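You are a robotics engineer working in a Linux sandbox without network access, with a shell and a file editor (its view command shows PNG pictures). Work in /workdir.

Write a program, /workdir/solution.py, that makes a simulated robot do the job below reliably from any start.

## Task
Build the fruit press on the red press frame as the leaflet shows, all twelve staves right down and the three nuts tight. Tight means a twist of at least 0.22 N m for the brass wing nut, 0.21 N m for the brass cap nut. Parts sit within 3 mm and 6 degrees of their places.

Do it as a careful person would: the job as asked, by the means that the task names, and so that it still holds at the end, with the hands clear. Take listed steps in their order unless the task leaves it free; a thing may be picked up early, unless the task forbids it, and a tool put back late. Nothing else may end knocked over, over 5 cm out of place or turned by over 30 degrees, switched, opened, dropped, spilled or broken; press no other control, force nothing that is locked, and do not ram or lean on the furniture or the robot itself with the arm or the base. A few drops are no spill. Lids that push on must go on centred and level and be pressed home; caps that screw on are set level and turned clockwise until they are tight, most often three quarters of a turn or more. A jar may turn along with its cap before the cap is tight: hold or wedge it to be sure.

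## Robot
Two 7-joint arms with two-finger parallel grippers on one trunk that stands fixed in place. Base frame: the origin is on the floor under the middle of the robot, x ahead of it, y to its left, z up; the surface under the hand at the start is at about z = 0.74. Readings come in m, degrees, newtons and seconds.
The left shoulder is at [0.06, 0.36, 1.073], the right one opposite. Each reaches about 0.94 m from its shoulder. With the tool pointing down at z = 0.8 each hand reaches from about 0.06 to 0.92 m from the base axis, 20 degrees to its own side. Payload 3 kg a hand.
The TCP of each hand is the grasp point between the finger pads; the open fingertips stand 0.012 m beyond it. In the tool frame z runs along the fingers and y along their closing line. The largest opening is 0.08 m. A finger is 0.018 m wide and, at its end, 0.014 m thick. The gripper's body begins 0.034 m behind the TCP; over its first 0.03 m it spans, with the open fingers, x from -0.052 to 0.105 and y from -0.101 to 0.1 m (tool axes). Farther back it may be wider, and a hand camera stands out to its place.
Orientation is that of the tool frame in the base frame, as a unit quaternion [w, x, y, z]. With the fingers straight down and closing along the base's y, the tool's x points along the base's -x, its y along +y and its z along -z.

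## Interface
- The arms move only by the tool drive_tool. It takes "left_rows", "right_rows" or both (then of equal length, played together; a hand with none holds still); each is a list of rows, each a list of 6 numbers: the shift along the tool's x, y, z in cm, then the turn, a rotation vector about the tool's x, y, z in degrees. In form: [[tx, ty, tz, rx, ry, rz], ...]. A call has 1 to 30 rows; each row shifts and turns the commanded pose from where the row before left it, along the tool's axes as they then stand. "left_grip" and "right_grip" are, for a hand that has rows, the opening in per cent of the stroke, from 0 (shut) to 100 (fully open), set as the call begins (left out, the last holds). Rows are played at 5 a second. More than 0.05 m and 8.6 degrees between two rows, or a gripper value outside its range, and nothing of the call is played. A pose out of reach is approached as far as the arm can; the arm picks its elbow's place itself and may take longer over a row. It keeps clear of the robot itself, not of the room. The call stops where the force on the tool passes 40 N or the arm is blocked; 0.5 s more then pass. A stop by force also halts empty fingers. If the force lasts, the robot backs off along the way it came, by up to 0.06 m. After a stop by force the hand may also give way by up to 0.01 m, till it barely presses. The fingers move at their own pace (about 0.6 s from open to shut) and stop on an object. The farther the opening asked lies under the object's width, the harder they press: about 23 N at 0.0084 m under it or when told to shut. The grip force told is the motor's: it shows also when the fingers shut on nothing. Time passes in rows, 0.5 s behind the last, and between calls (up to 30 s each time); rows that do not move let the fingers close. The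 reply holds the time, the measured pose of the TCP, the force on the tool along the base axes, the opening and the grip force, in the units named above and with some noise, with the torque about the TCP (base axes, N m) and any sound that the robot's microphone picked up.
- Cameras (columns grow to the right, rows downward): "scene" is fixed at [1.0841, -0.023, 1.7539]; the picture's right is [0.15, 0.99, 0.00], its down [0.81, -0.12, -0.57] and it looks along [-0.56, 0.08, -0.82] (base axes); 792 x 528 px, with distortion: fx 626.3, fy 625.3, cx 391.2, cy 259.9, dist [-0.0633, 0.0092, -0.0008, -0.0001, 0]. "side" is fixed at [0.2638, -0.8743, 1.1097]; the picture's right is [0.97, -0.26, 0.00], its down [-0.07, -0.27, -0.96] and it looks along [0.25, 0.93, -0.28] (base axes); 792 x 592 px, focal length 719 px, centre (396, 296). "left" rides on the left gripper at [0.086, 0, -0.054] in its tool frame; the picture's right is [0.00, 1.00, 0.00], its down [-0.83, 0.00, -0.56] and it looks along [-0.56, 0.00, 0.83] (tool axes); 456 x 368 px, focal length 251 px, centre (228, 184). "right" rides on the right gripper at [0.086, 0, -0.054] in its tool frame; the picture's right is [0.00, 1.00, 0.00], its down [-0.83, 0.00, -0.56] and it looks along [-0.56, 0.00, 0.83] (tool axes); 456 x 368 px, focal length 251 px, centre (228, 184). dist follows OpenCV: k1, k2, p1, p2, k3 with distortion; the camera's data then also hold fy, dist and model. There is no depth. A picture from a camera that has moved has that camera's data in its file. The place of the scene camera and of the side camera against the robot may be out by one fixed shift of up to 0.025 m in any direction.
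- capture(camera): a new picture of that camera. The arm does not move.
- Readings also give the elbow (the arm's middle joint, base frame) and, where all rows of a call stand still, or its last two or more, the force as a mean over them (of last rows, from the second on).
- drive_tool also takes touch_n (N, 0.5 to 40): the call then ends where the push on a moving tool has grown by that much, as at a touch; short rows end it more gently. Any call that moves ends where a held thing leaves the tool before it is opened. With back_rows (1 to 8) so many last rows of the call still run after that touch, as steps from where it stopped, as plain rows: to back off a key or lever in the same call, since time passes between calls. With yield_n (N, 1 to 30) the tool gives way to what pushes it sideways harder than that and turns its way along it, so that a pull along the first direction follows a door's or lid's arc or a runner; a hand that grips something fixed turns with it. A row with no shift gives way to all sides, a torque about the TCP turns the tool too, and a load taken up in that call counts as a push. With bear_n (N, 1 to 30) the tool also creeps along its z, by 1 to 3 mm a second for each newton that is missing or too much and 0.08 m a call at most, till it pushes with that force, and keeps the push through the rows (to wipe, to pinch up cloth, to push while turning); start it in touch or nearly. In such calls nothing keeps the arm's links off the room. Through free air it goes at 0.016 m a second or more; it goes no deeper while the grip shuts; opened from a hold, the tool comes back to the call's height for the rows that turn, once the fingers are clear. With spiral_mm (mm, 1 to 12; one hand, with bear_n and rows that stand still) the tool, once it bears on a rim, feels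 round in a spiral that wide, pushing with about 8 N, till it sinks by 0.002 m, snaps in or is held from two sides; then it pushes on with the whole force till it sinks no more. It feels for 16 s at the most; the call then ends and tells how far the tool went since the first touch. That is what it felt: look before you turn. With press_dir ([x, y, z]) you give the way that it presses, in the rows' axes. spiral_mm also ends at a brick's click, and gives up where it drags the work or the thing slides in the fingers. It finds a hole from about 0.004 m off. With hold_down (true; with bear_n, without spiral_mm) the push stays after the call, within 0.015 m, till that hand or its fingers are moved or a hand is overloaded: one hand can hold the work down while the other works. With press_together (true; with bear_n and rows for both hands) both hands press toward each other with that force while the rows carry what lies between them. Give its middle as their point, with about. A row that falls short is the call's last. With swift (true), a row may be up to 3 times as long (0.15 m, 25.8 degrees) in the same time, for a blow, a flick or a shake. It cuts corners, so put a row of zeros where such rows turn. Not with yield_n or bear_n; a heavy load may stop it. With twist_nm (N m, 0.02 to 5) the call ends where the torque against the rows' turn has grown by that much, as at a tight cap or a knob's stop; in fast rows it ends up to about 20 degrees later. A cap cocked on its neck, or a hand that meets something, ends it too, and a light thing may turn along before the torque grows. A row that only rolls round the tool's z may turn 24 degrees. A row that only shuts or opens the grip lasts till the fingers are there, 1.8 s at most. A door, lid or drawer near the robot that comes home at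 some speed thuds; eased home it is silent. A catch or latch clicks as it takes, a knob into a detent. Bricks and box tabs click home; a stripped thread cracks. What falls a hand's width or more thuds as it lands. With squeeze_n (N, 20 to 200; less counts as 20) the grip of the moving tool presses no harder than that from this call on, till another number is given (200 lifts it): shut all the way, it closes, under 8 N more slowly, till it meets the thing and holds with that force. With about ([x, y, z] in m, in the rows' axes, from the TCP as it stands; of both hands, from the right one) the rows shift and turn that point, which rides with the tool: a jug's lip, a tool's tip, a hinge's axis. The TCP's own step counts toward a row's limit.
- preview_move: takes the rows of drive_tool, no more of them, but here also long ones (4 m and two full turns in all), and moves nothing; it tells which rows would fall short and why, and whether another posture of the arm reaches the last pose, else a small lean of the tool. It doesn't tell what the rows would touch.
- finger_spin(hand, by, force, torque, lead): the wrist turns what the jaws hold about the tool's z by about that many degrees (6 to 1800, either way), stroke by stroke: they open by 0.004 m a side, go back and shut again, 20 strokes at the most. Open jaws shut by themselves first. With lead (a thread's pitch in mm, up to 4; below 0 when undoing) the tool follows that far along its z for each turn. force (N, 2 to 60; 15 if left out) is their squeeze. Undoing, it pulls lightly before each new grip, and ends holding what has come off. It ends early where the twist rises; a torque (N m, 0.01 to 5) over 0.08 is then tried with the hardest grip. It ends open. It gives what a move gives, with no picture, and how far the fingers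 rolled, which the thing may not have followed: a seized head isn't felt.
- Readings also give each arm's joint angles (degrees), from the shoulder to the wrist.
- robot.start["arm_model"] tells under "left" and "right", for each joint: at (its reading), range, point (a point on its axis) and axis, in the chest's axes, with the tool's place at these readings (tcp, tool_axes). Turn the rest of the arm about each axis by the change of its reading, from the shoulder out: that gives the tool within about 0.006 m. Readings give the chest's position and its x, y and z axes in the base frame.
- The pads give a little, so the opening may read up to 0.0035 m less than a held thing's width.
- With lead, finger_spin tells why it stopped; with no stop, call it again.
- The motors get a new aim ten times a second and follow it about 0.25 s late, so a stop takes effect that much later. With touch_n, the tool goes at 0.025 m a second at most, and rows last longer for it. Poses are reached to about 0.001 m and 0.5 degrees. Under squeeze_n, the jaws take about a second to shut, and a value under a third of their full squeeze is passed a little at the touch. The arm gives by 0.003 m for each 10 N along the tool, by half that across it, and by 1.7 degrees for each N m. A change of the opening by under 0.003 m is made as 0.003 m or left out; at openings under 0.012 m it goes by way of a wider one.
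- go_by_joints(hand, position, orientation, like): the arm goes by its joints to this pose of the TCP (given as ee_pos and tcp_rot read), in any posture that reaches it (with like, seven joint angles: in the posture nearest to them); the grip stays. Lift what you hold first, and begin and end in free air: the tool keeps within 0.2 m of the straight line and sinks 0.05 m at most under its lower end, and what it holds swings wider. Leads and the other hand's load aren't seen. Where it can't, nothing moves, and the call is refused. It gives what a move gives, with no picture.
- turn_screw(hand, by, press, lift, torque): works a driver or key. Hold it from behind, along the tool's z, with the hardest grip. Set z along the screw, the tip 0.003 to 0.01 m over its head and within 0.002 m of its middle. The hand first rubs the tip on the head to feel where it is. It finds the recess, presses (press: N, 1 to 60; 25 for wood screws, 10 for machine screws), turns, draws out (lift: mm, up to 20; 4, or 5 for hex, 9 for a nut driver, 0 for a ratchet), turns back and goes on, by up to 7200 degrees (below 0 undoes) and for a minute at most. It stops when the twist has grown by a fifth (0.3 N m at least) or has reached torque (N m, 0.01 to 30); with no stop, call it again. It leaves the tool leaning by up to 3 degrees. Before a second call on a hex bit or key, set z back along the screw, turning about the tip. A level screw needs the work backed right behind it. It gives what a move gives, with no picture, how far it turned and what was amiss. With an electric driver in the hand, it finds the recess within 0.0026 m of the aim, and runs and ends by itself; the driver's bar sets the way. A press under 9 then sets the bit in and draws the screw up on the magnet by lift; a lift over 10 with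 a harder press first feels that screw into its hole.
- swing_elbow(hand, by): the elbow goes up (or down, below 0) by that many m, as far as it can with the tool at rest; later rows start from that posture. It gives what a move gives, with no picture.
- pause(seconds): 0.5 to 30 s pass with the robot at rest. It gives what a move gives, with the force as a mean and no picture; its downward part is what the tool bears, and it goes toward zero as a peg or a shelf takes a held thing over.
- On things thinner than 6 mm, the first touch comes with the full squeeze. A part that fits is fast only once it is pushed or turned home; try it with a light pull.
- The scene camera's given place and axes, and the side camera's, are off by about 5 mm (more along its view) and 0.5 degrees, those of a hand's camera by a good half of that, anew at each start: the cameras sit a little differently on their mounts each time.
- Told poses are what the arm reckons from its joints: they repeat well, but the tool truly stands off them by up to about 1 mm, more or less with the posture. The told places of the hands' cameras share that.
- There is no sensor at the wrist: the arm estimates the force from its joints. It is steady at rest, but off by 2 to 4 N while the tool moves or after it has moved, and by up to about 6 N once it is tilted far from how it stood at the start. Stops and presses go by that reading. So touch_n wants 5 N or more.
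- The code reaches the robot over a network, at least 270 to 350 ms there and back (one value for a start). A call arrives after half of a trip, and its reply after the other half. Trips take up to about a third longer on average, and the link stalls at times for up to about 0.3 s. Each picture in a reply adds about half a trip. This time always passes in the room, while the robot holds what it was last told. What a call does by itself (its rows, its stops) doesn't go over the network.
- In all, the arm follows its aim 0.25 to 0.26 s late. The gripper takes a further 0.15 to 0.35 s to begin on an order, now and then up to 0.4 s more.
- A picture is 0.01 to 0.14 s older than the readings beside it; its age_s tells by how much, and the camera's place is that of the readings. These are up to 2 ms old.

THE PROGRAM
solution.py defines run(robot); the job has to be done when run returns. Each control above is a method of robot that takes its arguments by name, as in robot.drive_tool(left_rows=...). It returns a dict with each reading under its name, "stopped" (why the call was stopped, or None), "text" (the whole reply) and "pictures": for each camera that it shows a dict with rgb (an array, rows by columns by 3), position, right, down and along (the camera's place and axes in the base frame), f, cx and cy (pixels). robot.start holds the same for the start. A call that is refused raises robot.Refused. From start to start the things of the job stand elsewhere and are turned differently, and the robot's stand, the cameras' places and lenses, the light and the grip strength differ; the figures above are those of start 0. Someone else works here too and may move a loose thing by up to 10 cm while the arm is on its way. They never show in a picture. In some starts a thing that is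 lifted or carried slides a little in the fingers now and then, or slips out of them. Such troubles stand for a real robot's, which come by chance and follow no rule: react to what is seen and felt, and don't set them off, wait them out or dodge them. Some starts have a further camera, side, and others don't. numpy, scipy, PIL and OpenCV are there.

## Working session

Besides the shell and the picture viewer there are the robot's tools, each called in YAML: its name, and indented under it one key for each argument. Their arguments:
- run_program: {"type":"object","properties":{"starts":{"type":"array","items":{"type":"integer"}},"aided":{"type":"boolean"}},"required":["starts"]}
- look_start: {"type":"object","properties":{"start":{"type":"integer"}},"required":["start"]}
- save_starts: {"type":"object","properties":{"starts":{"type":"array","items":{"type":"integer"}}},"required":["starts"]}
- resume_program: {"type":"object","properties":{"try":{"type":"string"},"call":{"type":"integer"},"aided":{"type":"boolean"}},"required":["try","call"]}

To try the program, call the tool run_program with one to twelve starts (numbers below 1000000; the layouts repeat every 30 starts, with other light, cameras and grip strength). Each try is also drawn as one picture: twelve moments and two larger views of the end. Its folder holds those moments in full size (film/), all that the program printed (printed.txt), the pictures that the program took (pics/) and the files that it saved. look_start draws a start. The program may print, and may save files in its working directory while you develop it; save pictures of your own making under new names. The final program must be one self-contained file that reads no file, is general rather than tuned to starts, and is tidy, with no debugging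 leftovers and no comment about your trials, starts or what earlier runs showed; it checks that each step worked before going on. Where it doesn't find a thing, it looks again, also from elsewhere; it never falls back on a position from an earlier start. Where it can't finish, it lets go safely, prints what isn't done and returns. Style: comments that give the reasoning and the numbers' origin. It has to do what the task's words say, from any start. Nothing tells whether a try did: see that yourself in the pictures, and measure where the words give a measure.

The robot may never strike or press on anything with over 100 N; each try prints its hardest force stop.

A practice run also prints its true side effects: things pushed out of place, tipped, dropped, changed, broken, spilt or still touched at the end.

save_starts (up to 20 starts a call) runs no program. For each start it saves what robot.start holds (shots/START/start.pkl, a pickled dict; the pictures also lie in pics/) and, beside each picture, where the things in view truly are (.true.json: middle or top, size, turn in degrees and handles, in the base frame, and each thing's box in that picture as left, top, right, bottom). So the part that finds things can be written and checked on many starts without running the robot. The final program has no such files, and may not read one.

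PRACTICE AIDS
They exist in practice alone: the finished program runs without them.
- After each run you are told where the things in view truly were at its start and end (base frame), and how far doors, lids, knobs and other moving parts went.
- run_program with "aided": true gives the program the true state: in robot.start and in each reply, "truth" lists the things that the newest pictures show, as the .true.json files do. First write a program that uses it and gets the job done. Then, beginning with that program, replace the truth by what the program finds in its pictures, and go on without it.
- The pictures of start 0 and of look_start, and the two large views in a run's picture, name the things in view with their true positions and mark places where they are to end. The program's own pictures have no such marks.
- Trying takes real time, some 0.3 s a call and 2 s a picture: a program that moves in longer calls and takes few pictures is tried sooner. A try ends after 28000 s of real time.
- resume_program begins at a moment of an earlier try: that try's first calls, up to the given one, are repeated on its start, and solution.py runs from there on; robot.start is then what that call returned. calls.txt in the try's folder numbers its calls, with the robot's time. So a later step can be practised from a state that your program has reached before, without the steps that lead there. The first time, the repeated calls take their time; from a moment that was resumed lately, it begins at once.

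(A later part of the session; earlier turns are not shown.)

```bash
cd /workdir; sleep 120; sort -n v/a.txt v/b.txt; ps aux | grep t9 | head -3 | cut -c1-100
```

```text
0 col(147, -48):8@12/7@12/7@12
1 win(-136, -2):4@35/4@35/4@35
2 col(72, 159):-/1@22/- col(-61, -135):-/3@12/3@12 win(-142, -62):8@12/8@12/8@12
3 col(-69, 292):8@12/8@0/8@0 win(-156, -63):8@12/8@12/8@12
4 col(92, -80):4@35/8@22/6@22 col(-72, 127):-/7@35/7@35 win(-161, 82):7@0/7@0/7@0
5 col(-116, 149):0@0/8@0/8@0 col(-156, -143):7@0/8@0/8@0 win(-125, 80):7@12/8@12/8@12 win(-189, -37):8@12/8@12/8@12
6 col(-29, 259):3@22/8@0/8@0 col(107, -125):4@22/8@22/8@22 win(-112, 110):3@12/7@35/7@35 win(-103, -67):3@48/3@48/3@48
7 col(109, 124):6@22/8@12/8@22 col(-130, 151):8@12/8@0/8@0 win(-60, -146):-/2@0/2@0
8 col(-130, 120):7@0/8@0/8@0 col(-72, -116):3@0/5@35/5@35
9 win(-128, 42):1@22/1@22/1@22 win(-108, -65):0@48/0@48/0@48
10 win(-183, -25):8@12/8@12/8@12
11 col(-122, -117):8@12/8@0/8@0 win(-128, 85):3@0/8@12/8@12
12 col(-148, 150):8@12/8@0/8@0 col(131, -63):8@12/8@12/8@12 win(-150, -145):8@35/8@0/8@0 win(-208, 197):7@0/8@0/8@0
13 col(-167, 18):8@12/8@12/8@12 win(-94, -100):6@12/8@12/8@12 win(-130, 138):8@12/8@0/8@0
14 col(112, 65):3@12/-/- col(-119, 54):5@22/5@22/5@22 win(-184, 26):8@12/8@12/8@12
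15 col(-109, 49):1@35/-/- col(-165, 27):8@12/8@12/8@12 win(-115, -87):8@12/8@12/8@12 win(-96, 116):-/-/-
16 col(-162, 21):8@12/8@12/8@12 col(150, -113):6@0/8@0/8@12 win(-118, -58):6@22/6@22/6@22
17 col(-67, 97):2@12/2@48/2@48 col(66, -147):-/6@22/5@22 win(-98, -95):3@12/8@22/8@22
18 col(-128, 81):8@12/8@12/8@12
19 col(168, -50):6@12/6@22/5@12 col(-112, -121):2@12/8@0/7@0 win(-103, 67):5@22/5@22/5@22
20 col(-115, 36):-/-/- win(-122, 134):1@48/8@0/8@12
21 win(-91, 133):3@0/3@12/3@12
22 col(-139, -78):8@12/8@12/8@12 col(111, -128):8@22/8@12/8@22 win(-160, 36):8@12/8@12/8@12
23 col(-129, 56):8@12/6@12/6@12 col(-82, -85):2@12/3@48/3@48 win(-119, -40):6@35/7@48/7@48 win(-167, 110):6@0/8@0/8@0
24 col(-165, -37):8@12/8@12/8@12 win(-76, 112):2@22/1@48/1@48 win(-132, -145):1@0/8@22/8@22
25 col(102, 117):-/8@22/8@22 win(-145, 42):-/-/- win(-93, -111):3@0/3@12/3@12
26 col(-107, -120):5@12/8@12/8@12 win(-158, 142):8@12/8@0/8@0
27 col(-126, 33):2@35/2@48/2@48 col(-125, 96):6@12/8@12/8@12 win(-105, -123):3@12/8@35/8@35
28 col(-122, 88):8@12/8@12/8@12 col(-92, 148):-/8@12/8@12
29 col(117, -87):8@12/8@12/7@12 win(-179, -6):8@12/8@12/8@12
agent     2802  0.0  0.0   4320  2664 ?        S    06:41   0:00 grep t9
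```

```bash
cd /workdir; ls; wc -l src/*.py dev/*.py
```

```text
dev
pics
runs
shots
solution.py
src
start0
v
   218 src/a_geometry.py
   247 src/b_models.py
   334 src/c_vision.py
   166 src/d_arm.py
   175 src/e_bench.py
   161 src/f_hands.py
    83 src/g_press.py
    52 dev/ba.py
    44 dev/base.py
    13 dev/crop.py
    29 dev/ex1.py
    20 dev/ex2.py
    20 dev/ex3.py
    42 dev/ex4.py
    17 dev/ex5.py
    20 dev/ex6.py
    26 dev/f1.py
    39 dev/f2.py
    19 dev/f3.py
    52 dev/f4.py
     8 dev/f5.py
    28 dev/geo.py
    44 dev/harness.py
    34 dev/layouts.py
    54 dev/lib.py
     5 dev/m1.py
    24 dev/ortho.py
    75 dev/sfit.py
    14 dev/sheet.py
     6 dev/show.py
     9 dev/t1.py
    23 dev/t2.py
     6 dev/t3.py
    29 dev/t4.py
    17 dev/t5.py
     6 dev/t6.py
     5 dev/t7.py
    16 dev/t8.py
    29 dev/t9.py
  2209 total
```

```bash
cd /workdir; cat src/a_geometry.py src/b_models.py
```

```text
import dataclasses
import functools
import itertools

import cv2
import numpy as np
from scipy import ndimage
from scipy.spatial.transform import Rotation

MM = 0.001
X, Y, Z = np.eye(3)


# --------------------------------------------------------------------------
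# Poses are 4 x 4 matrices; lengths are in metres and angles in degrees.
# --------------------------------------------------------------------------

def shift(x=0.0, y=0.0, z=0.0):
    pose = np.eye(4)
    pose[:3, 3] = x, y, z
    return pose


def turn(rotvec):
    pose = np.eye(4)
    pose[:3, :3] = cv2.Rodrigues(np.radians(np.asarray(rotvec, float)))[0]
    return pose


def flat(x, y, z, yaw=0.0):
    """An upright pose."""
    return shift(x, y, z) @ turn(Z * yaw)


def from_axes(x_axis, y_axis, z_axis, origin):
    u, _, v = np.linalg.svd(np.column_stack([x_axis, y_axis, z_axis]))
    pose = shift(*origin)
    pose[:3, :3] = u @ v
    return pose


def nudge(six):
    """A small pose from three shifts in mm and three turns in degrees."""
    return shift(*(np.asarray(six[:3]) * MM)) @ turn(six[3:6])


def inv(pose):
    out = np.eye(4)
    out[:3, :3] = pose[:3, :3].T
    out[:3, 3] = -out[:3, :3] @ pose[:3, 3]
    return out


def apply(pose, points):
    return np.asarray(points, float) @ pose[:3, :3].T + pose[:3, 3]


def place_of(pose):
    return pose[:3, 3].copy()


def rotvec_of(pose):
    return Rotation.from_matrix(pose[:3, :3]).as_rotvec(degrees=True)


def yaw_of(pose):
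    return float(np.degrees(np.arctan2(pose[1, 0], pose[0, 0])))


def tilt_of(pose):
    return float(np.degrees(np.arccos(np.clip(pose[2, 2], -1, 1))))


def wrap(angle, period=360.0):
    return (angle + period / 2) % period - period / 2


def norm(vector):
    return float(np.linalg.norm(vector))


def unit(vector):
    return np.asarray(vector, float) / norm(vector)


def polygon(radius, corners, start=0.0):
    angles = np.radians(start + np.arange(corners) * 360.0 / corners)
    return radius * np.column_stack([np.cos(angles), np.sin(angles)])


def crosses(normals, offsets, starts, points, eye):
    """Whether the line from each point to the eye runs through one of the convex
    solids, whose planes n.p <= d begin in the lists at starts."""
    rate = (normals @ (eye - points).T).astype(np.float32)
    rate[rate == 0] = 1e-12
    share = (offsets[:, None] - normals @ points.T).astype(np.float32) / rate
    enter = np.maximum.reduceat(share * (rate < 0), starts)
    leave = np.minimum.reduceat(np.where(rate > 0, share, np.float32(1)), starts)
    return (np.minimum(leave, 1) > np.maximum(enter, 0)).any(axis=0)


class Shape:
    """A part's model, built in mm: the edges that a picture shows of it, and
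    the convex solids that hide edges behind them."""

    def __init__(self, step):
        self.step = step
        self.points = np.zeros((0, 3))
        self.tangents = np.zeros((0, 3))
        self.rods = []
        self.solids = []

    def _add(self, points, tangents, at):
        self.points = np.vstack([self.points, apply(at, points * MM)])
        self.tangents = np.vstack([self.tangents, tangents @ at[:3, :3].T])

    def line(self, a, b, at=np.eye(4)):
        a, b = np.asarray(a, float), np.asarray(b, float)
        count = max(1, int(norm(b - a) / self.step + 0.37))
        share = (np.arange(count)[:, None] + 0.5) / count
        self._add(a + share * (b - a), np.tile(unit(b - a), (count, 1)), at)

    def loop(self, outline, z, at=np.eye(4)):
        for a, b in zip(outline, np.roll(outline, -1, axis=0)):
            self.line([*a, z], [*b, z], at)

    def circle(self, radius, z, at=np.eye(4)):
        ring = polygon(1.0, max(12, int(6.3 * radius / self.step + 0.37)), 5.0)
        zero = np.zeros((len(ring), 1))
        self._add(np.hstack([ring * radius, zero + z]),
                  np.hstack([-ring[:, 1:], ring[:, :1], zero]), at)

    def solid(self, outline, low, high, at=np.eye(4)):
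        """A prism over a convex, anticlockwise outline, as planes n.p <= d."""
        outline = np.asarray(outline, float)
        sides = np.roll(outline, -1, axis=0) - outline
        normals = np.column_stack([sides[:, 1], -sides[:, 0], 0 * sides[:, 0]])
        normals /= np.linalg.norm(normals, axis=1, keepdims=True)
        offsets = np.r_[np.sum(normals[:, :2] * outline, axis=1), high, -low] * MM
        normals = np.vstack([normals, Z, -Z]) @ at[:3, :3].T
        corners = np.vstack([np.column_stack([outline, np.full(len(outline), z)])
                             for z in (low, high)])
        self.solids.append((normals, offsets + normals @ at[:3, 3], apply(at, corners * MM)))

    def prism(self, outline, low, high, at=np.eye(4), edges="top side foot"):
        self.solid(outline, low, high, at)
        if "top" in edges:
            self.loop(outline, high, at)
        if "foot" in edges:
            self.loop(outline, low, at)
        if "side" in edges:
            for corner in outline:
                self.line([*corner, low], [*corner, high], at)

    def box(self, x, y, z, at=np.eye(4), edges="top side foot"):
        self.prism(rectangle(x, y), *z, at, edges)

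    def rod(self, radius, low, high, at=np.eye(4), edges="top side foot"):
        """A cylinder; its outline depends on where it is seen from."""
        self.solid(polygon(radius * 0.985, 16), low, high, at)
        if "top" in edges:
            self.circle(radius, high, at)
        if "foot" in edges:
            self.circle(radius, low, at)
        if "side" in edges:
            count = max(2, int((high - low) / self.step + 0.37))
            heights = low + (np.arange(count) + 0.5) / count * (high - low)
            self.rods.append((at, radius * MM, heights * MM))

    def edges_from(self, eye):
        """Points and directions of all edges, seen from eye (in the part's frame)."""
        points, tangents = [self.points], [self.tangents]
        for at, radius, heights in self.rods:
            ex, ey, _ = apply(inv(at), eye)
            spread = np.arccos(min(1.0, radius / max(np.hypot(ex, ey), 1e-9)))
            for angle in np.arctan2(ey, ex) + np.array([spread, -spread]):
                foot = radius * np.array([np.cos(angle), np.sin(angle), 0.0])
                points.append(apply(at, foot + heights[:, None] * Z))
                tangents.append(np.tile(at[:3, 2], (len(heights), 1)))
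        return np.vstack(points), np.vstack(tangents)

    def hides(self, points, eye):
        """Which points have one of the solids between them and the eye. The solids
        count as 0.15 mm smaller, so that none hides its own edges."""
        hidden = np.zeros(len(points), bool)
        if self.solids:
            low, high = self.bounds()
            near = crosses(np.vstack([np.eye(3), -np.eye(3)]), np.r_[high, -low], [0], points, eye)
            normals, offsets, starts = self.planes()
            if near.any():
                hidden[near] = crosses(normals, offsets - 0.15 * MM, starts, points[near], eye)
        return hidden

    @functools.cache
    def corners(self):
        return np.vstack([corners for _, _, corners in self.solids])

    @functools.cache
    def bounds(self):
        return self.corners().min(axis=0), self.corners().max(axis=0)

    @functools.cache
    def planes(self):
        """All solids' planes in one list, and where each solid's begin in it."""
        normals, offsets, _ = zip(*self.solids)
        return np.vstack(normals), np.concatenate(offsets), np.cumsum([0, *map(len, offsets)])[:-1]


def rectangle(x, y):
    return np.array([(x[0], y[0]), (x[1], y[0]), (x[1], y[1]), (x[0], y[1])], float)


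def both(half):
    return -half, half


def at_mm(x=0.0, y=0.0, z=0.0):
    return shift(x * MM, y * MM, z * MM)


# --------------------------------------------------------------------------
# The parts. Sizes (mm) are measured on the parts themselves; each part's
# frame has its origin in the middle of its foot and z up, as it is built in.
# --------------------------------------------------------------------------

POST_Y, POST_SHOULDER, POST_TOP = 125.0, 184.0, 217.0
TRAY_FLOOR, PIN_X, PIN_TOP = 45.0, 86.0, 59.0
RACK_Y, RACK_X, RACK_PITCH, RACK_FLOOR, RACK_TOP = 215.0, -25.0, 46.0, 4.0, 23.7
CAGE_TOP, SLOT_RADIUS = 88.0, 66.0
STAVE_LENGTH = 120.0
BAR_FOOT, BAR_TOP, SQUARE_FOOT, SQUARE_TOP, SPINDLE_TOP = 42.0, 57.5, 121.0, 131.0, 143.5
COLLAR_TOP, HANDLE_TOP, CAP_TOP = 8.0, 12.0, 24.0
HUB_RADIUS, WING_TIP_X, WING_TIP_Z = 8.5, 20.8, 15.1
FINGERTIP = 12.3    # beyond the TCP


def frame_shape():
    shape = Shape(5.0)
    shape.solid(polygon(103.0, 24), 36.0, TRAY_FLOOR)
    shape.circle(104.0, 55.8)
    shape.circle(100.6, 55.8)
    shape.circle(100.6, TRAY_FLOOR)
    for k in range(24):
        shape.box((100.8, 103.0), both(13.4), (36.0, 55.8), turn(Z * 15 * k), "")
    shape.box((-135.0, -100.0), both(19.0), (36.0, 55.0), edges="")     # spout
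    shape.box(both(25.0), both(146.5), (0.0, 8.5), edges="top")
    shape.box(both(125.0), both(25.0), (0.0, 8.5), edges="")
    for side in (-1, 1):
        post, pin = at_mm(y=side * POST_Y), at_mm(x=side * PIN_X)
        shape.rod(7.85, 8.5, POST_SHOULDER - 2, post, "top side")
        shape.rod(3.6, POST_SHOULDER - 2, POST_TOP - 0.5, post, "")
        shape.circle(3.0, POST_TOP, post)
        shape.rod(4.0, TRAY_FLOOR, PIN_TOP - 2.6, pin, "side")
        shape.circle(2.0, PIN_TOP, pin)
    return shape


def rack_shape():
    shape = Shape(6.0)
    shape.box(both(132.0), both(25.0), (0.0, RACK_TOP), edges="top side")
    return shape


def stave_shape():
    """x is across its thickness. Both ends are chamfered by 1.8 mm."""
    shape = Shape(3.0)
    shape.box(both(5.0), both(13.0), (3.0, STAVE_LENGTH - 3.0), edges="side")
    shape.box(both(3.2), both(11.2), (0.0, STAVE_LENGTH), edges="top foot")
    return shape


def cage_shape():
    """Two twelve-sided double hoops on six straps, with the two lugs along y."""
    shape = Shape(5.0)
    spread = np.tan(np.radians(15))

    def wall(inner, outer):
        return [(inner, -inner * spread), (outer, -outer * spread),
                (outer, outer * spread), (inner, inner * spread)]

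    for k, (low, high) in itertools.product(range(12), ((0.0, 14.2), (70.1, CAGE_TOP))):
        side = turn(Z * (15 + 30 * k))
        shape.solid(wall(72.0, 73.5), low, high, side)
        shape.solid(wall(58.5, 60.0), low, high, side)
        shape.solid([(62.0, -2.4), (74.5, -5.4), (74.5, 5.4), (62.0, 2.4)], low, high - 2,
                    turn(Z * 30 * k))
        for radius, z in itertools.product((58.5, 73.5), (low, high)):
            half = radius * spread - 2.0
            shape.line((radius, -half, z), (radius, half, z), side)
    for k in range(6):
        shape.box((74.7, 77.3), both(3.9), (0.0, 84.0), turn(Z * 60 * k), "side")
    for angle in (90, -90):
        shape.box((74.0, 96.9), both(10.8), (0.0, 4.0), turn(Z * angle), "top")
        shape.circle(4.5, 4.0, turn(Z * angle) @ at_mm(x=PIN_X))
    return shape


def head_shape():
    """The bar (along x) with its spindle and pressing plate."""
    shape = Shape(4.0)
    shape.box(both(140.0), both(14.0), (BAR_FOOT, BAR_TOP))
    for side in (-1, 1):
        shape.circle(4.5, BAR_TOP, at_mm(x=side * POST_Y))
    shape.rod(55.0, 0.0, 12.6, edges="top foot")
    shape.rod(12.0, 12.6, BAR_FOOT, edges="")
    shape.rod(13.0, BAR_TOP, 65.3, edges="top side")
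    shape.rod(7.0, 65.3, SQUARE_FOOT, edges="side")
    shape.step = 2.0
    shape.box(both(5.0), both(5.0), (SQUARE_FOOT, SQUARE_TOP), edges="top side")
    shape.rod(3.6, SQUARE_TOP, SPINDLE_TOP - 0.5, edges="")
    shape.circle(3.0, SPINDLE_TOP)
    return shape


def collar_shape():
    shape = Shape(1.5)
    shape.rod(12.0, 0.0, COLLAR_TOP)
    shape.circle(4.0, COLLAR_TOP)
    return shape


def wing_nut_shape():
    """The wings stand out along x."""
    shape = Shape(1.5)
    shape.rod(HUB_RADIUS, 0.0, 13.1)
    shape.circle(4.1, 13.1)
    shape.circle(4.1, 0.0)
    wing = np.array([(8.0, 3.5), (15.2, 6.4), (WING_TIP_X, WING_TIP_Z), (18.8, 23.6),
                     (13.0, 22.7), (8.0, 14.7)])
    for angle in (0, 180):
        shape.prism(wing, -2.0, 2.0, turn(Z * angle) @ turn(X * 90), "top foot")
    return shape


def handle_shape():
    shape = Shape(2.5)
    shape.box(both(14.0), both(14.0), (0.0, HANDLE_TOP), edges="top side")
    shape.loop(rectangle(both(5.5), both(5.5)), HANDLE_TOP)
    for k in range(4):
        arm = turn(Z * 90 * k)
        shape.rod(6.2, 14.0, 56.0, arm @ at_mm(z=6.0) @ turn(Y * 90), "side")
        shape.box((56.0, 60.0), both(3.0), (3.0, 9.0), arm, "")
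    return shape


def cap_nut_shape():
    """A ten-sided knob, with corners on x, over a round foot."""
    shape = Shape(1.5)
    shape.prism(polygon(13.9, 10), 15.5, CAP_TOP - 0.3, edges="top")
    shape.rod(11.0, 0.0, 11.0, edges="side foot")
    shape.rod(12.0, 11.0, 15.5, edges="")
    return shape


def leaflet_shape():
    """The board: its foot edge lies along y, and it leans back toward x."""
    shape = Shape(8.0)
    shape.box((0.0, 3.0), both(210.0), (0.0, 305.0), turn(Y * 30), "")
    corners = [(0, -210, 0), (0, 210, 0), (0, 210, 305), (0, -210, 305)]
    for a, b in zip(corners, corners[1:] + corners[:1]):
        shape.line(a, b, turn(Y * 30))
    shape.box((0.0, 160.0), both(210.0), (0.0, 3.0), edges="")
    return shape


def pedestal_shape():
    """An arm's foot, from its shoulder."""
    shape = Shape(8.0)
    shape.rod(95.0, -340.0, 70.0, edges="")
    return shape


def pad_shape(gap):
    """The edges of the black pads that a hand's camera sees, in the tool's
    frame. Their places are known, so they tell where that camera sits."""
    shape = Shape(1.0)
    for side in (-1, 1):
        at = at_mm(y=side * gap / MM / 2)
        shape.line((8.7, side * 2, -5.45), (8.7, side * 8, -5.45), at)
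        shape.line((-8.7, side * 2, -5.55), (-8.7, side * 7, -5.55), at)
        shape.line((8.7, side * 9.47, -4.5), (8.7, side * 9.47, 7.5), at)
        shape.line((8.8, side * 14.4, -4.5), (8.8, side * 14.3, 7.5), at)
        shape.line((7.5, side * 1.5, 10.55), (7.5, side * 8, 10.55), at)
    return shape


@functools.lru_cache(maxsize=32)
def finger_shape(gap):
    """What both fingers hide, in the tool's frame, with a little to spare."""
    shape = Shape(1.0)
    for angle in (0, 180):
        at = turn(Z * angle) @ at_mm(y=gap / MM / 2)
        shape.box(both(9.5), (-1.6, 15.2), (-6.2, FINGERTIP), at, "")
        shank = [(8.0, -5.0), (8.0, -45.0), (28.0, -45.0), (28.0, -30.0), (15.5, -5.0)]
        shape.solid(shank, -11.5, 11.5, at @ turn(Z * 90) @ turn(X * 90))
    return shape


def box_skin(x, y, z, step=8.0):
    """Points (m) over the faces of a box (mm)."""
    axes = [np.linspace(low, high, int(np.ceil((high - low) / step)) + 1) for low, high in (x, y, z)]
    grid = np.stack(np.meshgrid(*axes, indexing="ij"), axis=-1)
    outer = np.ones(grid.shape[:3], bool)
    outer[1:-1, 1:-1, 1:-1] = False
    return grid[outer] * MM


def hand_skin(side):
    """The hand behind the fingers: its slim body, the lump opposite the camera,
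    the camera on its stalk, and the round last link, whose button block stands
    out aslant toward the arm's own side (1 left, -1 right)."""
    link = [np.column_stack([polygon(45 * MM, 30), np.full(30, z * MM)]) for z in range(-160, -99, 10)]
    block = apply(turn(Z * (180 - 45 * side)), box_skin((40, 89), both(25), (-152, -106)))
    return np.vstack([
        box_skin(both(20), both(101), (-44, -34)), box_skin(both(24), both(102), (-80, -46)),
        box_skin(both(28), both(102), (-130, -84), 10), box_skin((-52, -24), both(20), (-96, -45)),
        box_skin((68, 106), both(18), (-74, -35)), box_skin((30, 68), both(8), (-100, -66)), block, *link])


@functools.lru_cache(maxsize=32)
def finger_skin(gap):
    half = gap / MM / 2
    one = np.vstack([box_skin(both(9), (half, half + 14.4), (-6, FINGERTIP), 5),
                     box_skin(both(10.5), (half + 8, half + 20), (-18, -6), 6),
                     box_skin(both(10.5), (half + 8, half + 27), (-34, -18), 8)])
    return np.vstack([one, one * (1, -1, 1)])


@functools.cache
def shape_skin(shape):
    """Points over a part, to keep it clear of the others while it is carried."""
    points = np.vstack([shape.corners(), shape.points])
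    _, first = np.unique(np.round(points / (6 * MM)), axis=0, return_index=True)
    return points[first]


SHAPES = {"frame": frame_shape(), "rack": rack_shape(), "leaflet": leaflet_shape(),
          "cage": cage_shape(), "stave": stave_shape(), "head": head_shape(),
          "collar": collar_shape(), "wing nut": wing_nut_shape(), "handle": handle_shape(),
          "cap nut": cap_nut_shape(), "pedestal": pedestal_shape()}


class Thing:
    """Something on the table: its kind, where it is thought to be, and its state."""

    def __init__(self, kind, pose, state="loose"):
        self.kind, self.pose, self.state = kind, pose, state
        self.shape = SHAPES[kind]


def clearance(points, radii, things, enough=0.03):
    """The least distance from these balls to the things, up to enough. Taken to
    the solids' face planes, it errs on the safe side near corners."""
    least = enough
    for thing in things:
        corners = apply(thing.pose, thing.shape.corners())
        near = points[:, 2] - radii < corners[:, 2].max() + least
        if near.any():
            near[near] = np.maximum(corners.min(axis=0) - points[near],
                                    points[near] - corners.max(axis=0)).max(axis=1) - radii[near] < least
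        if near.any():
            normals, offsets, starts = thing.shape.planes()
            gaps = np.maximum.reduceat(normals @ apply(inv(thing.pose), points[near]).T - offsets[:, None], starts)
            least = min(least, float((gaps.min(axis=0) - radii[near]).min()))
    return least
```

```bash
cd /workdir; cat src/c_vision.py
```

```text
# --------------------------------------------------------------------------
# Seeing. Colour tells roughly where a part is; the edges of its model, fitted
# to those of the picture, then give its pose to a fraction of a pixel.
# --------------------------------------------------------------------------

def ramp(value, start, full):
    return np.clip((value - start) / (full - start), 0.0, 1.0)


class View:
    """A picture of a hand's camera, with the tool's pose at that moment."""

    def __init__(self, picture, arm):
        self.arm, self.tool, self.gap = arm, arm.pose.copy(), arm.gap
        self.fingers = finger_shape(round(arm.gap, 4))
        self.image = cv2.GaussianBlur(picture["rgb"].astype(np.float32), (0, 0), 0.6)
        # Pixel centres lie half a pixel off the corner-based cx and cy.
        self.lens = np.array([[picture["f"], 0, picture["cx"] - 0.5],
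                              [0, picture["f"], picture["cy"] - 0.5], [0, 0, 1]])

    @property
    def camera(self):
        return self.tool @ self.arm.mount

    def pixels(self, points):
        """Where points of the camera's frame fall in the picture."""
        return points[..., :2] / np.maximum(points[..., 2:], 0.005) * self.lens[0, 0] + self.lens[:2, 2]

    def shows(self, points):
        rows, columns = self.image.shape[:2]
        spots = self.pixels(points)
        return (points[:, 2] > 0.02) & (spots > 4).all(axis=1) & (spots < (columns - 5, rows - 5)).all(axis=1)

    def blockers(self, things):
        """The fingers and the things, as shapes with poses in the camera's frame."""
        return [(self.fingers, inv(self.arm.mount))] + [
            (thing.shape, inv(self.camera) @ thing.pose) for thing in things]

    def open_to(self, points, blockers):
        """Which points of the camera's frame the picture shows unhidden."""
        seen = self.shows(points)
        for shape, pose in blockers:
            if seen.any():
                local = inv(pose)
                seen[seen] = ~shape.hides(apply(local, points[seen]), place_of(local))
        return seen

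    def sees(self, thing, others):
        """The share of a thing that nothing else hides, less for a far one."""
        points = apply(inv(self.camera) @ thing.pose, shape_skin(thing.shape))
        return self.open_to(points, self.blockers(others)).mean() / norm(points.mean(axis=0))

    def edges(self, shape, pose, blockers):
        """The visible edge points of a shape at a pose in the camera's frame,
        with their edges' directions."""
        points, tangents = shape.edges_from(place_of(inv(pose)))
        seen = self.open_to(apply(pose, points), [(shape, pose), *blockers])
        return points[seen], tangents[seen]

    def across(self, points, tangents):
        """Pixels of edge points of the camera's frame, and the normals there."""
        spots = self.pixels(points)
        along = self.pixels(points + tangents * 1e-4) - spots
        along /= np.linalg.norm(along, axis=-1, keepdims=True) + 1e-12
        return spots, along[..., ::-1] * (1, -1)

    def search(self, spots, normals, reach):
        """Along each normal: the offset of the best step in colour, and its size."""
        offsets = np.arange(-reach - 1, reach + 1.01, 0.5)
        line = spots[:, None] + offsets[:, None] * normals[:, None]
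        along = (normals[:, ::-1] * (1, -1))[:, None]
        profile = sum(cv2.remap(self.image, (line + k * along).astype(np.float32), None,
                                cv2.INTER_CUBIC, borderMode=cv2.BORDER_REPLICATE)
                      for k in (-1, 0, 1)) / 3
        slope = np.linalg.norm(profile[:, 2:] - profile[:, :-2], axis=2)
        before, here, after = slope[:, :-2], slope[:, 1:-1], slope[:, 2:]
        peak = (here >= before) & (here > after) & (here > 3.0)
        offset = offsets[2:-2] + peak * 0.25 * (before - after) / np.minimum(before - 2 * here + after, -1e-6)
        merit = peak * np.sqrt(here) * np.exp(-0.5 * (offset / (0.6 * reach)) ** 2)
        best = np.arange(len(spots)), merit.argmax(axis=1)
        return offset[best], here[best] * peak[best]

    def grain(self):
        """The direction of the colour steps at each pixel, as a doubled angle so
        that dark-to-light and light-to-dark agree. Steps under 5 levels fade."""
        right, down = (cv2.Sobel(self.image, cv2.CV_32F, *order) / 8 for order in ((1, 0), (0, 1)))
        xx, yy, xy = (product.sum(axis=2) for product in (right * right, down * down, right * down))
        return cv2.GaussianBlur(np.dstack([xx - yy, 2 * xy]) / (xx + yy + 25.0)[..., None], (0, 0), 0.8)

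    def scan(self, shape, pose, offsets, blockers):
        """How well a shape's edges agree with the picture's when it is moved by
        each of the offsets, all in the camera's frame: a sum, and of how many."""
        points, tangents = self.edges(shape, pose, blockers)
        if len(points) == 0:
            return np.zeros(len(offsets)), 0
        keep = slice(None, None, len(points) // 160 + 1)
        points, tangents = apply(pose, points[keep]), tangents[keep] @ pose[:3, :3].T
        nx, ny = self.across(points, tangents)[1].T
        found = cv2.remap(self.grain, self.pixels(points + offsets[:, None]).astype(np.float32), None,
                          cv2.INTER_LINEAR)
        return found[..., 0] @ (nx * nx - ny * ny) + found[..., 1] @ (2 * nx * ny), len(points)

    def cover(self, blockers, margin=3):
        """A mask of the pixels that these shapes take up."""
        mask = np.zeros(self.image.shape[:2], np.uint8)
        for shape, pose in blockers:
            for _, _, corners in shape.solids:
                corners = apply(pose, corners)
                if corners[:, 2].max() > 0.02:
                    spots = np.round(self.pixels(corners)).astype(np.int32)
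                    cv2.fillConvexPoly(mask, cv2.convexHull(spots), 1)
        return cv2.dilate(mask, np.ones((margin, margin), np.uint8)) > 0

    def tints(self):
        """How much each pixel looks like each material, from 0 to 1. Exposure and
        cast differ, so the colours are taken against the grey table's: as log
        ratios the paint is 0.7 redder, brass 0.7 and beech 0.3 yellower, steel
        0.5 lighter and the black parts 0.6 or more darker."""
        logs = np.log(self.image + 6.0)
        logs = np.dstack([logs.mean(axis=2), logs[..., 0] - logs[..., 1], logs[..., 1] - logs[..., 2]])
        plain = (np.abs(logs[..., 1:]) < 0.2).all(axis=2) & ~self.cover(self.blockers([]))
        light, red, yellow = np.moveaxis(logs - np.median(logs[plain | ~plain.any()], axis=0), 2, 0)
        paint, brass = ramp(red, 0.35, 0.55), ramp(yellow, 0.42, 0.58)
        grey = (1 - ramp(red, 0.12, 0.25)) * (1 - ramp(yellow, 0.14, 0.26))
        return {"red": paint, "brass": brass * (1 - paint) * ramp(red, 0.0, 0.08),
                "wood": ramp(yellow, 0.12, 0.22) * (1 - brass) * (1 - paint),
                "black": ramp(-light, 0.15, 0.5) * grey, "white": ramp(light, 0.1, 0.35) * grey}

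    def overlap(self, thing, others):
        """How well the pixels of a thing's colour, on it and round it, make up its outline."""
        own = self.cover(self.blockers([thing])[1:], 1)
        around = cv2.dilate(own.astype(np.uint8), np.ones((9, 9), np.uint8)) > 0
        around &= ~self.cover(self.blockers(others))
        tint = self.tints[LOOKS[thing.kind].colour]
        return np.array([(tint * own)[around].sum(), np.maximum(tint, own)[around].sum()])

    def from_above(self, image, corner, step, size):
        """An image of this view, resampled over a level grid of the base frame."""
        pose = inv(self.camera)
        plane = self.lens @ np.column_stack([pose[:3, 0] * step, pose[:3, 1] * step, apply(pose, corner)])
        return cv2.warpPerspective(image, plane, size, flags=cv2.WARP_INVERSE_MAP | cv2.INTER_LINEAR)


class Fit:
    """Fits models' edges to pictures.

    sights: (view, shape, pose_of, blockers) each, where pose_of(x) is the
    shape's pose in the camera's frame. spreads: how far each number of x (mm or
    degrees) may be expected off 0. reaches: the search's width in each round."""

    def __init__(self, sights, spreads, reaches=(5, 3, 2, 1.5)):
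        self.x = np.zeros(len(spreads))
        prior = np.diag(1.0 / np.asarray(spreads, float) ** 2)
        self.doubt, self.match, self.count = np.asarray(spreads, float), 0.0, 0
        for reach in reaches:
            parts = [self.measure(*sight, reach) for sight in sights]
            parts = [part for part in parts if part is not None]
            if not parts:
                return
            miss, slopes, trust = (np.concatenate(column) for column in zip(*parts))
            step = np.zeros(len(self.x))
            for _ in range(8):
                # Cauchy weights; an edge point is good to about half a pixel.
                weight = 4 * trust / (1 + ((miss - slopes @ step) / (0.25 * reach)) ** 2)
                normal = (slopes.T * weight) @ slopes + prior
                step = np.linalg.solve(normal, (slopes.T * weight) @ miss - prior @ self.x)
            self.x = self.x + step
        self.doubt = np.sqrt(np.diag(np.linalg.inv(normal)))
        self.match = float(np.mean(trust / (1 + ((miss - slopes @ step) / 0.7) ** 4)))
        self.count = len(miss)

    def measure(self, view, shape, pose_of, blockers, reach):
        pose = pose_of(self.x)
        points, tangents = view.edges(shape, pose, blockers)
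        if len(points) == 0:
            return None
        points = apply(pose, points)
        spots, normals = view.across(points, tangents @ pose[:3, :3].T)
        miss, size = view.search(spots, normals, reach)
        # How each point's pixel goes along its normal as the point moves.
        pull = np.column_stack([normals, -np.sum(normals * points[:, :2], axis=1) / points[:, 2]])
        pull *= view.lens[0, 0] / points[:, 2:]
        back = inv(pose)
        changes = np.array([pose_of(self.x + 1e-3 * basis) @ back - np.eye(4) for basis in np.eye(len(self.x))])
        lever = pull[:, :, None] * np.column_stack([points, np.ones(len(points))])[:, None]
        slopes = lever.reshape(-1, 12) @ changes[:, :3].reshape(-1, 12).T / 1e-3
        return miss, slopes, np.minimum(size / 12.0, 1.0)


def lattice(*reaches, step):
    """Offsets out to the given reach along each axis."""
    axes = [np.arange(-round(reach / step), round(reach / step) + 1) * step for reach in reaches]
    return np.stack(np.meshgrid(*axes, indexing="ij"), axis=-1).reshape(-1, len(axes))


def calibrate_on_pads(view):
    """Finds where a camera sits on its hand from the open fingers' pads."""
    pads, pose = pad_shape(view.gap), inv(NOMINAL_MOUNT)
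    offsets = lattice(7 * MM, 7 * MM, 15 * MM, step=0.6 * MM)
    rough = NOMINAL_MOUNT @ shift(*-offsets[view.scan(pads, pose, offsets, [])[0].argmax()])
    fit = Fit([(view, pads, lambda x: inv(rough @ at_mm(*x)), [])], [2.0] * 3, (3, 2, 1.5))
    view.arm.mount = rough @ at_mm(*fit.x)
    return fit.match


def ring(radius, z, count=12, start=0.0):
    return np.column_stack([polygon(radius, count, start), np.full(count, z)])


def spread_out(xs, ys, z):
    return np.array([(x, y, z) for x in xs for y in ys], float)


@dataclasses.dataclass
class Looks:
    """How to spot a kind of part: points (mm) that have its colour and points
    just outside it, the steps of the search, and the ways it may rest. Each
    rest is a pose on the table and the turn after which it looks the same."""
    colour: str
    inside: np.ndarray
    outside: np.ndarray
    step: float
    yaws: range
    rests: tuple
    yaw_step: float = 4.0


UPRIGHT = np.eye(4)
WING_NUT_LYING = at_mm(y=12.0, z=HUB_RADIUS) @ turn(X * 90)
STAVE_LYING = at_mm(x=-STAVE_LENGTH / 2, z=5.0) @ turn(Y * 90)
CROSS = np.vstack([ring(radius, 10, 4) for radius in (10, 25, 38, 50)])
LOOKS = {
    "frame": Looks("red", np.vstack([ring(50, 45, 6), ring(98, 55)]), ring(116, 55, 12, 15), 5, range(1),
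                   ((UPRIGHT, 360),), 2.0),
    "leaflet": Looks("white", np.vstack([spread_out([0.58 * z], range(-195, 196, 65), z) for z in (15, 70)]),
                     np.vstack([spread_out([-15], range(-195, 196, 65), 0),
                                *(spread_out([0.58 * z], both(235), z) for z in (10, 40, 70))]),
                     8, range(-20, 21, 4), ((UPRIGHT, 360),), 1.0),
    "cage": Looks("black", np.vstack([ring(66, 82), ring(66, 8)]),
                  np.vstack([ring(95, 88), ring(90, 0), ring(20, 44, 4)]), 6, range(1), ((UPRIGHT, 180),), 2.5),
    "head": Looks("red", spread_out(range(-132, 133, 24), both(7), BAR_TOP),
                  np.vstack([spread_out((-120, -60, 60, 120), both(27), BAR_TOP),
                             spread_out(both(152), (-7, 0, 7), BAR_TOP)]), 5, range(0, 180, 4), ((UPRIGHT, 180),), 1.0),
    "stave": Looks("wood", spread_out(range(-52, 53, 13), both(7), 10),
                   np.vstack([spread_out((-45, 0, 45), both(24), 5), spread_out(both(70), both(7), 5)]),
                   4, range(0, 180, 8), ((STAVE_LYING, 180),), 2.0),
    "collar": Looks("white", ring(8, 8), np.vstack([ring(18, 4, 8), ring(0, 8, 3)]), 2, range(1), ((UPRIGHT, 1),)),
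    "wing nut": Looks("brass", np.vstack([ring(6, 12, 6), ring(12, 12, 8)]), ring(30, 8, 8), 3, range(1),
                      ((WING_NUT_LYING, 360), (UPRIGHT, 180)), 10.0),
    "handle": Looks("black", CROSS, np.vstack([ring(radius, 6, 4, 45) for radius in (35, 50)] + [ring(72, 6, 4)]),
                    3, range(0, 90, 7), ((UPRIGHT, 90),), 2.0),
    "cap nut": Looks("brass", np.vstack([ring(4, 22, 4), ring(10, 20, 8)]), ring(24, 12, 8), 3, range(1),
                     ((UPRIGHT, 36),), 9.0),
}


def spot_by_colour(kind, views, others, middle, reach, count):
    """The likeliest places of a part within reach of middle, as upright poses."""
    looks = LOOKS[kind]
    step = looks.step * MM
    corner, cells = middle - (reach, reach, 0), int(2 * reach / step) + 1
    rim = int(np.hypot(*looks.outside[:, :2].T).max() / looks.step) + 2
    tints = [(view.tints[looks.colour] * ~view.cover(view.blockers(others))).astype(np.float32) for view in views]

    @functools.cache
    def level(z):
        return sum(view.from_above(tint, corner + (-rim * step, -rim * step, z), step, (cells + 2 * rim,) * 2)
                   for view, tint in zip(views, tints))

    def share(points):
        starts = np.round(points[:, :2] / step).astype(int) + rim
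        return sum(level(z)[y:y + cells, x:x + cells] for (x, y), z in zip(starts, points[:, 2])) / len(points)

    scores = np.array([share(apply(turn(Z * yaw), looks.inside * MM)) - share(apply(turn(Z * yaw), looks.outside * MM))
                       for yaw in looks.yaws])
    best = scores.max(axis=0)
    peaks = np.argwhere((best == ndimage.maximum_filter(best, 9)) & (best > 0.15))
    peaks = sorted(peaks, key=lambda cell: -best[tuple(cell)])[:count]
    return [flat(*(corner + (column * step, line * step, 0)), looks.yaws[scores[:, line, column].argmax()])
            for line, column in peaks]


def refine(thing, views, others, spreads=(5, 5, 0.3, 0.1, 0.1, 6), reaches=(3, 2, 1.5)):
    """Fits a thing's pose to pictures; the spreads are along and about the base's axes."""
    start, middle = thing.pose, shift(*apply(thing.pose, np.mean(thing.shape.bounds(), axis=0)))

    def pose_of(x):
        return middle @ nudge(x) @ inv(middle) @ start

    fit = Fit([(view, thing.shape, lambda x, back=inv(view.camera): back @ pose_of(x), view.blockers(others))
               for view in views], spreads, reaches)
    return pose_of(fit.x), fit


def match_edges(kind, views, others, poses, reach, keep=3):
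    """Tries poses, each shifted level by up to reach, and fits the best few. Gives
    the best as a Thing, rated from 0 to 1 by its edges and by its colour."""
    nearest = min(norm(place_of(view.camera) - place_of(poses[0])) for view in views)
    level = lattice(reach, reach, 0, step=max(nearest / views[0].lens[0, 0], reach / 12))
    blockers = [view.blockers(others) for view in views]
    tried = []
    for pose in poses:
        scans = [view.scan(SHAPES[kind], inv(view.camera) @ pose, level @ view.camera[:3, :3], hide)
                 for view, hide in zip(views, blockers)]
        score = sum(total for total, _ in scans) / (sum(count for _, count in scans) + 10)
        tried.append((score.max(), shift(*level[score.argmax()]) @ pose))
    found = []
    scores = [-1.0] + [score for score, _ in tried] + [-1.0]
    peaks = [item for item, before, after in zip(tried, scores, scores[2:]) if item[0] >= max(before, after)]
    for _, pose in sorted(peaks, key=lambda item: -item[0])[:keep]:
        thing = Thing(kind, pose)
        thing.pose, fit = refine(thing, views, others)
        shared, joined = sum(view.overlap(thing, others) for view in views)
        thing.edges, thing.colour = fit.match * fit.count / (fit.count + 10), shared / (joined + 1)
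        thing.rating = (thing.edges + thing.colour) / 2
        found.append(thing)
    return max(found, key=lambda thing: thing.rating)


def find(kind, views, others, middle, reach, count=3):
    """Candidates for a part lying on the table round middle, the best first."""
    looks, found = LOOKS[kind], []
    for spot in spot_by_colour(kind, views, others, middle, reach, count):
        showing = sorted(views, key=lambda view: -view.sees(Thing(kind, spot), others))[:3]
        poses = []
        for rest, period in looks.rests:
            span = period if len(looks.yaws) == 1 else 2 * looks.yaws.step
            poses += [spot @ turn(Z * yaw) @ rest for yaw in np.arange(-span / 2, span / 2, looks.yaw_step)]
        found.append(match_edges(kind, showing, others, poses, (looks.step + 5) * MM, 6 if kind == "cage" else 3))
    return sorted(found, key=lambda thing: -thing.rating)
```

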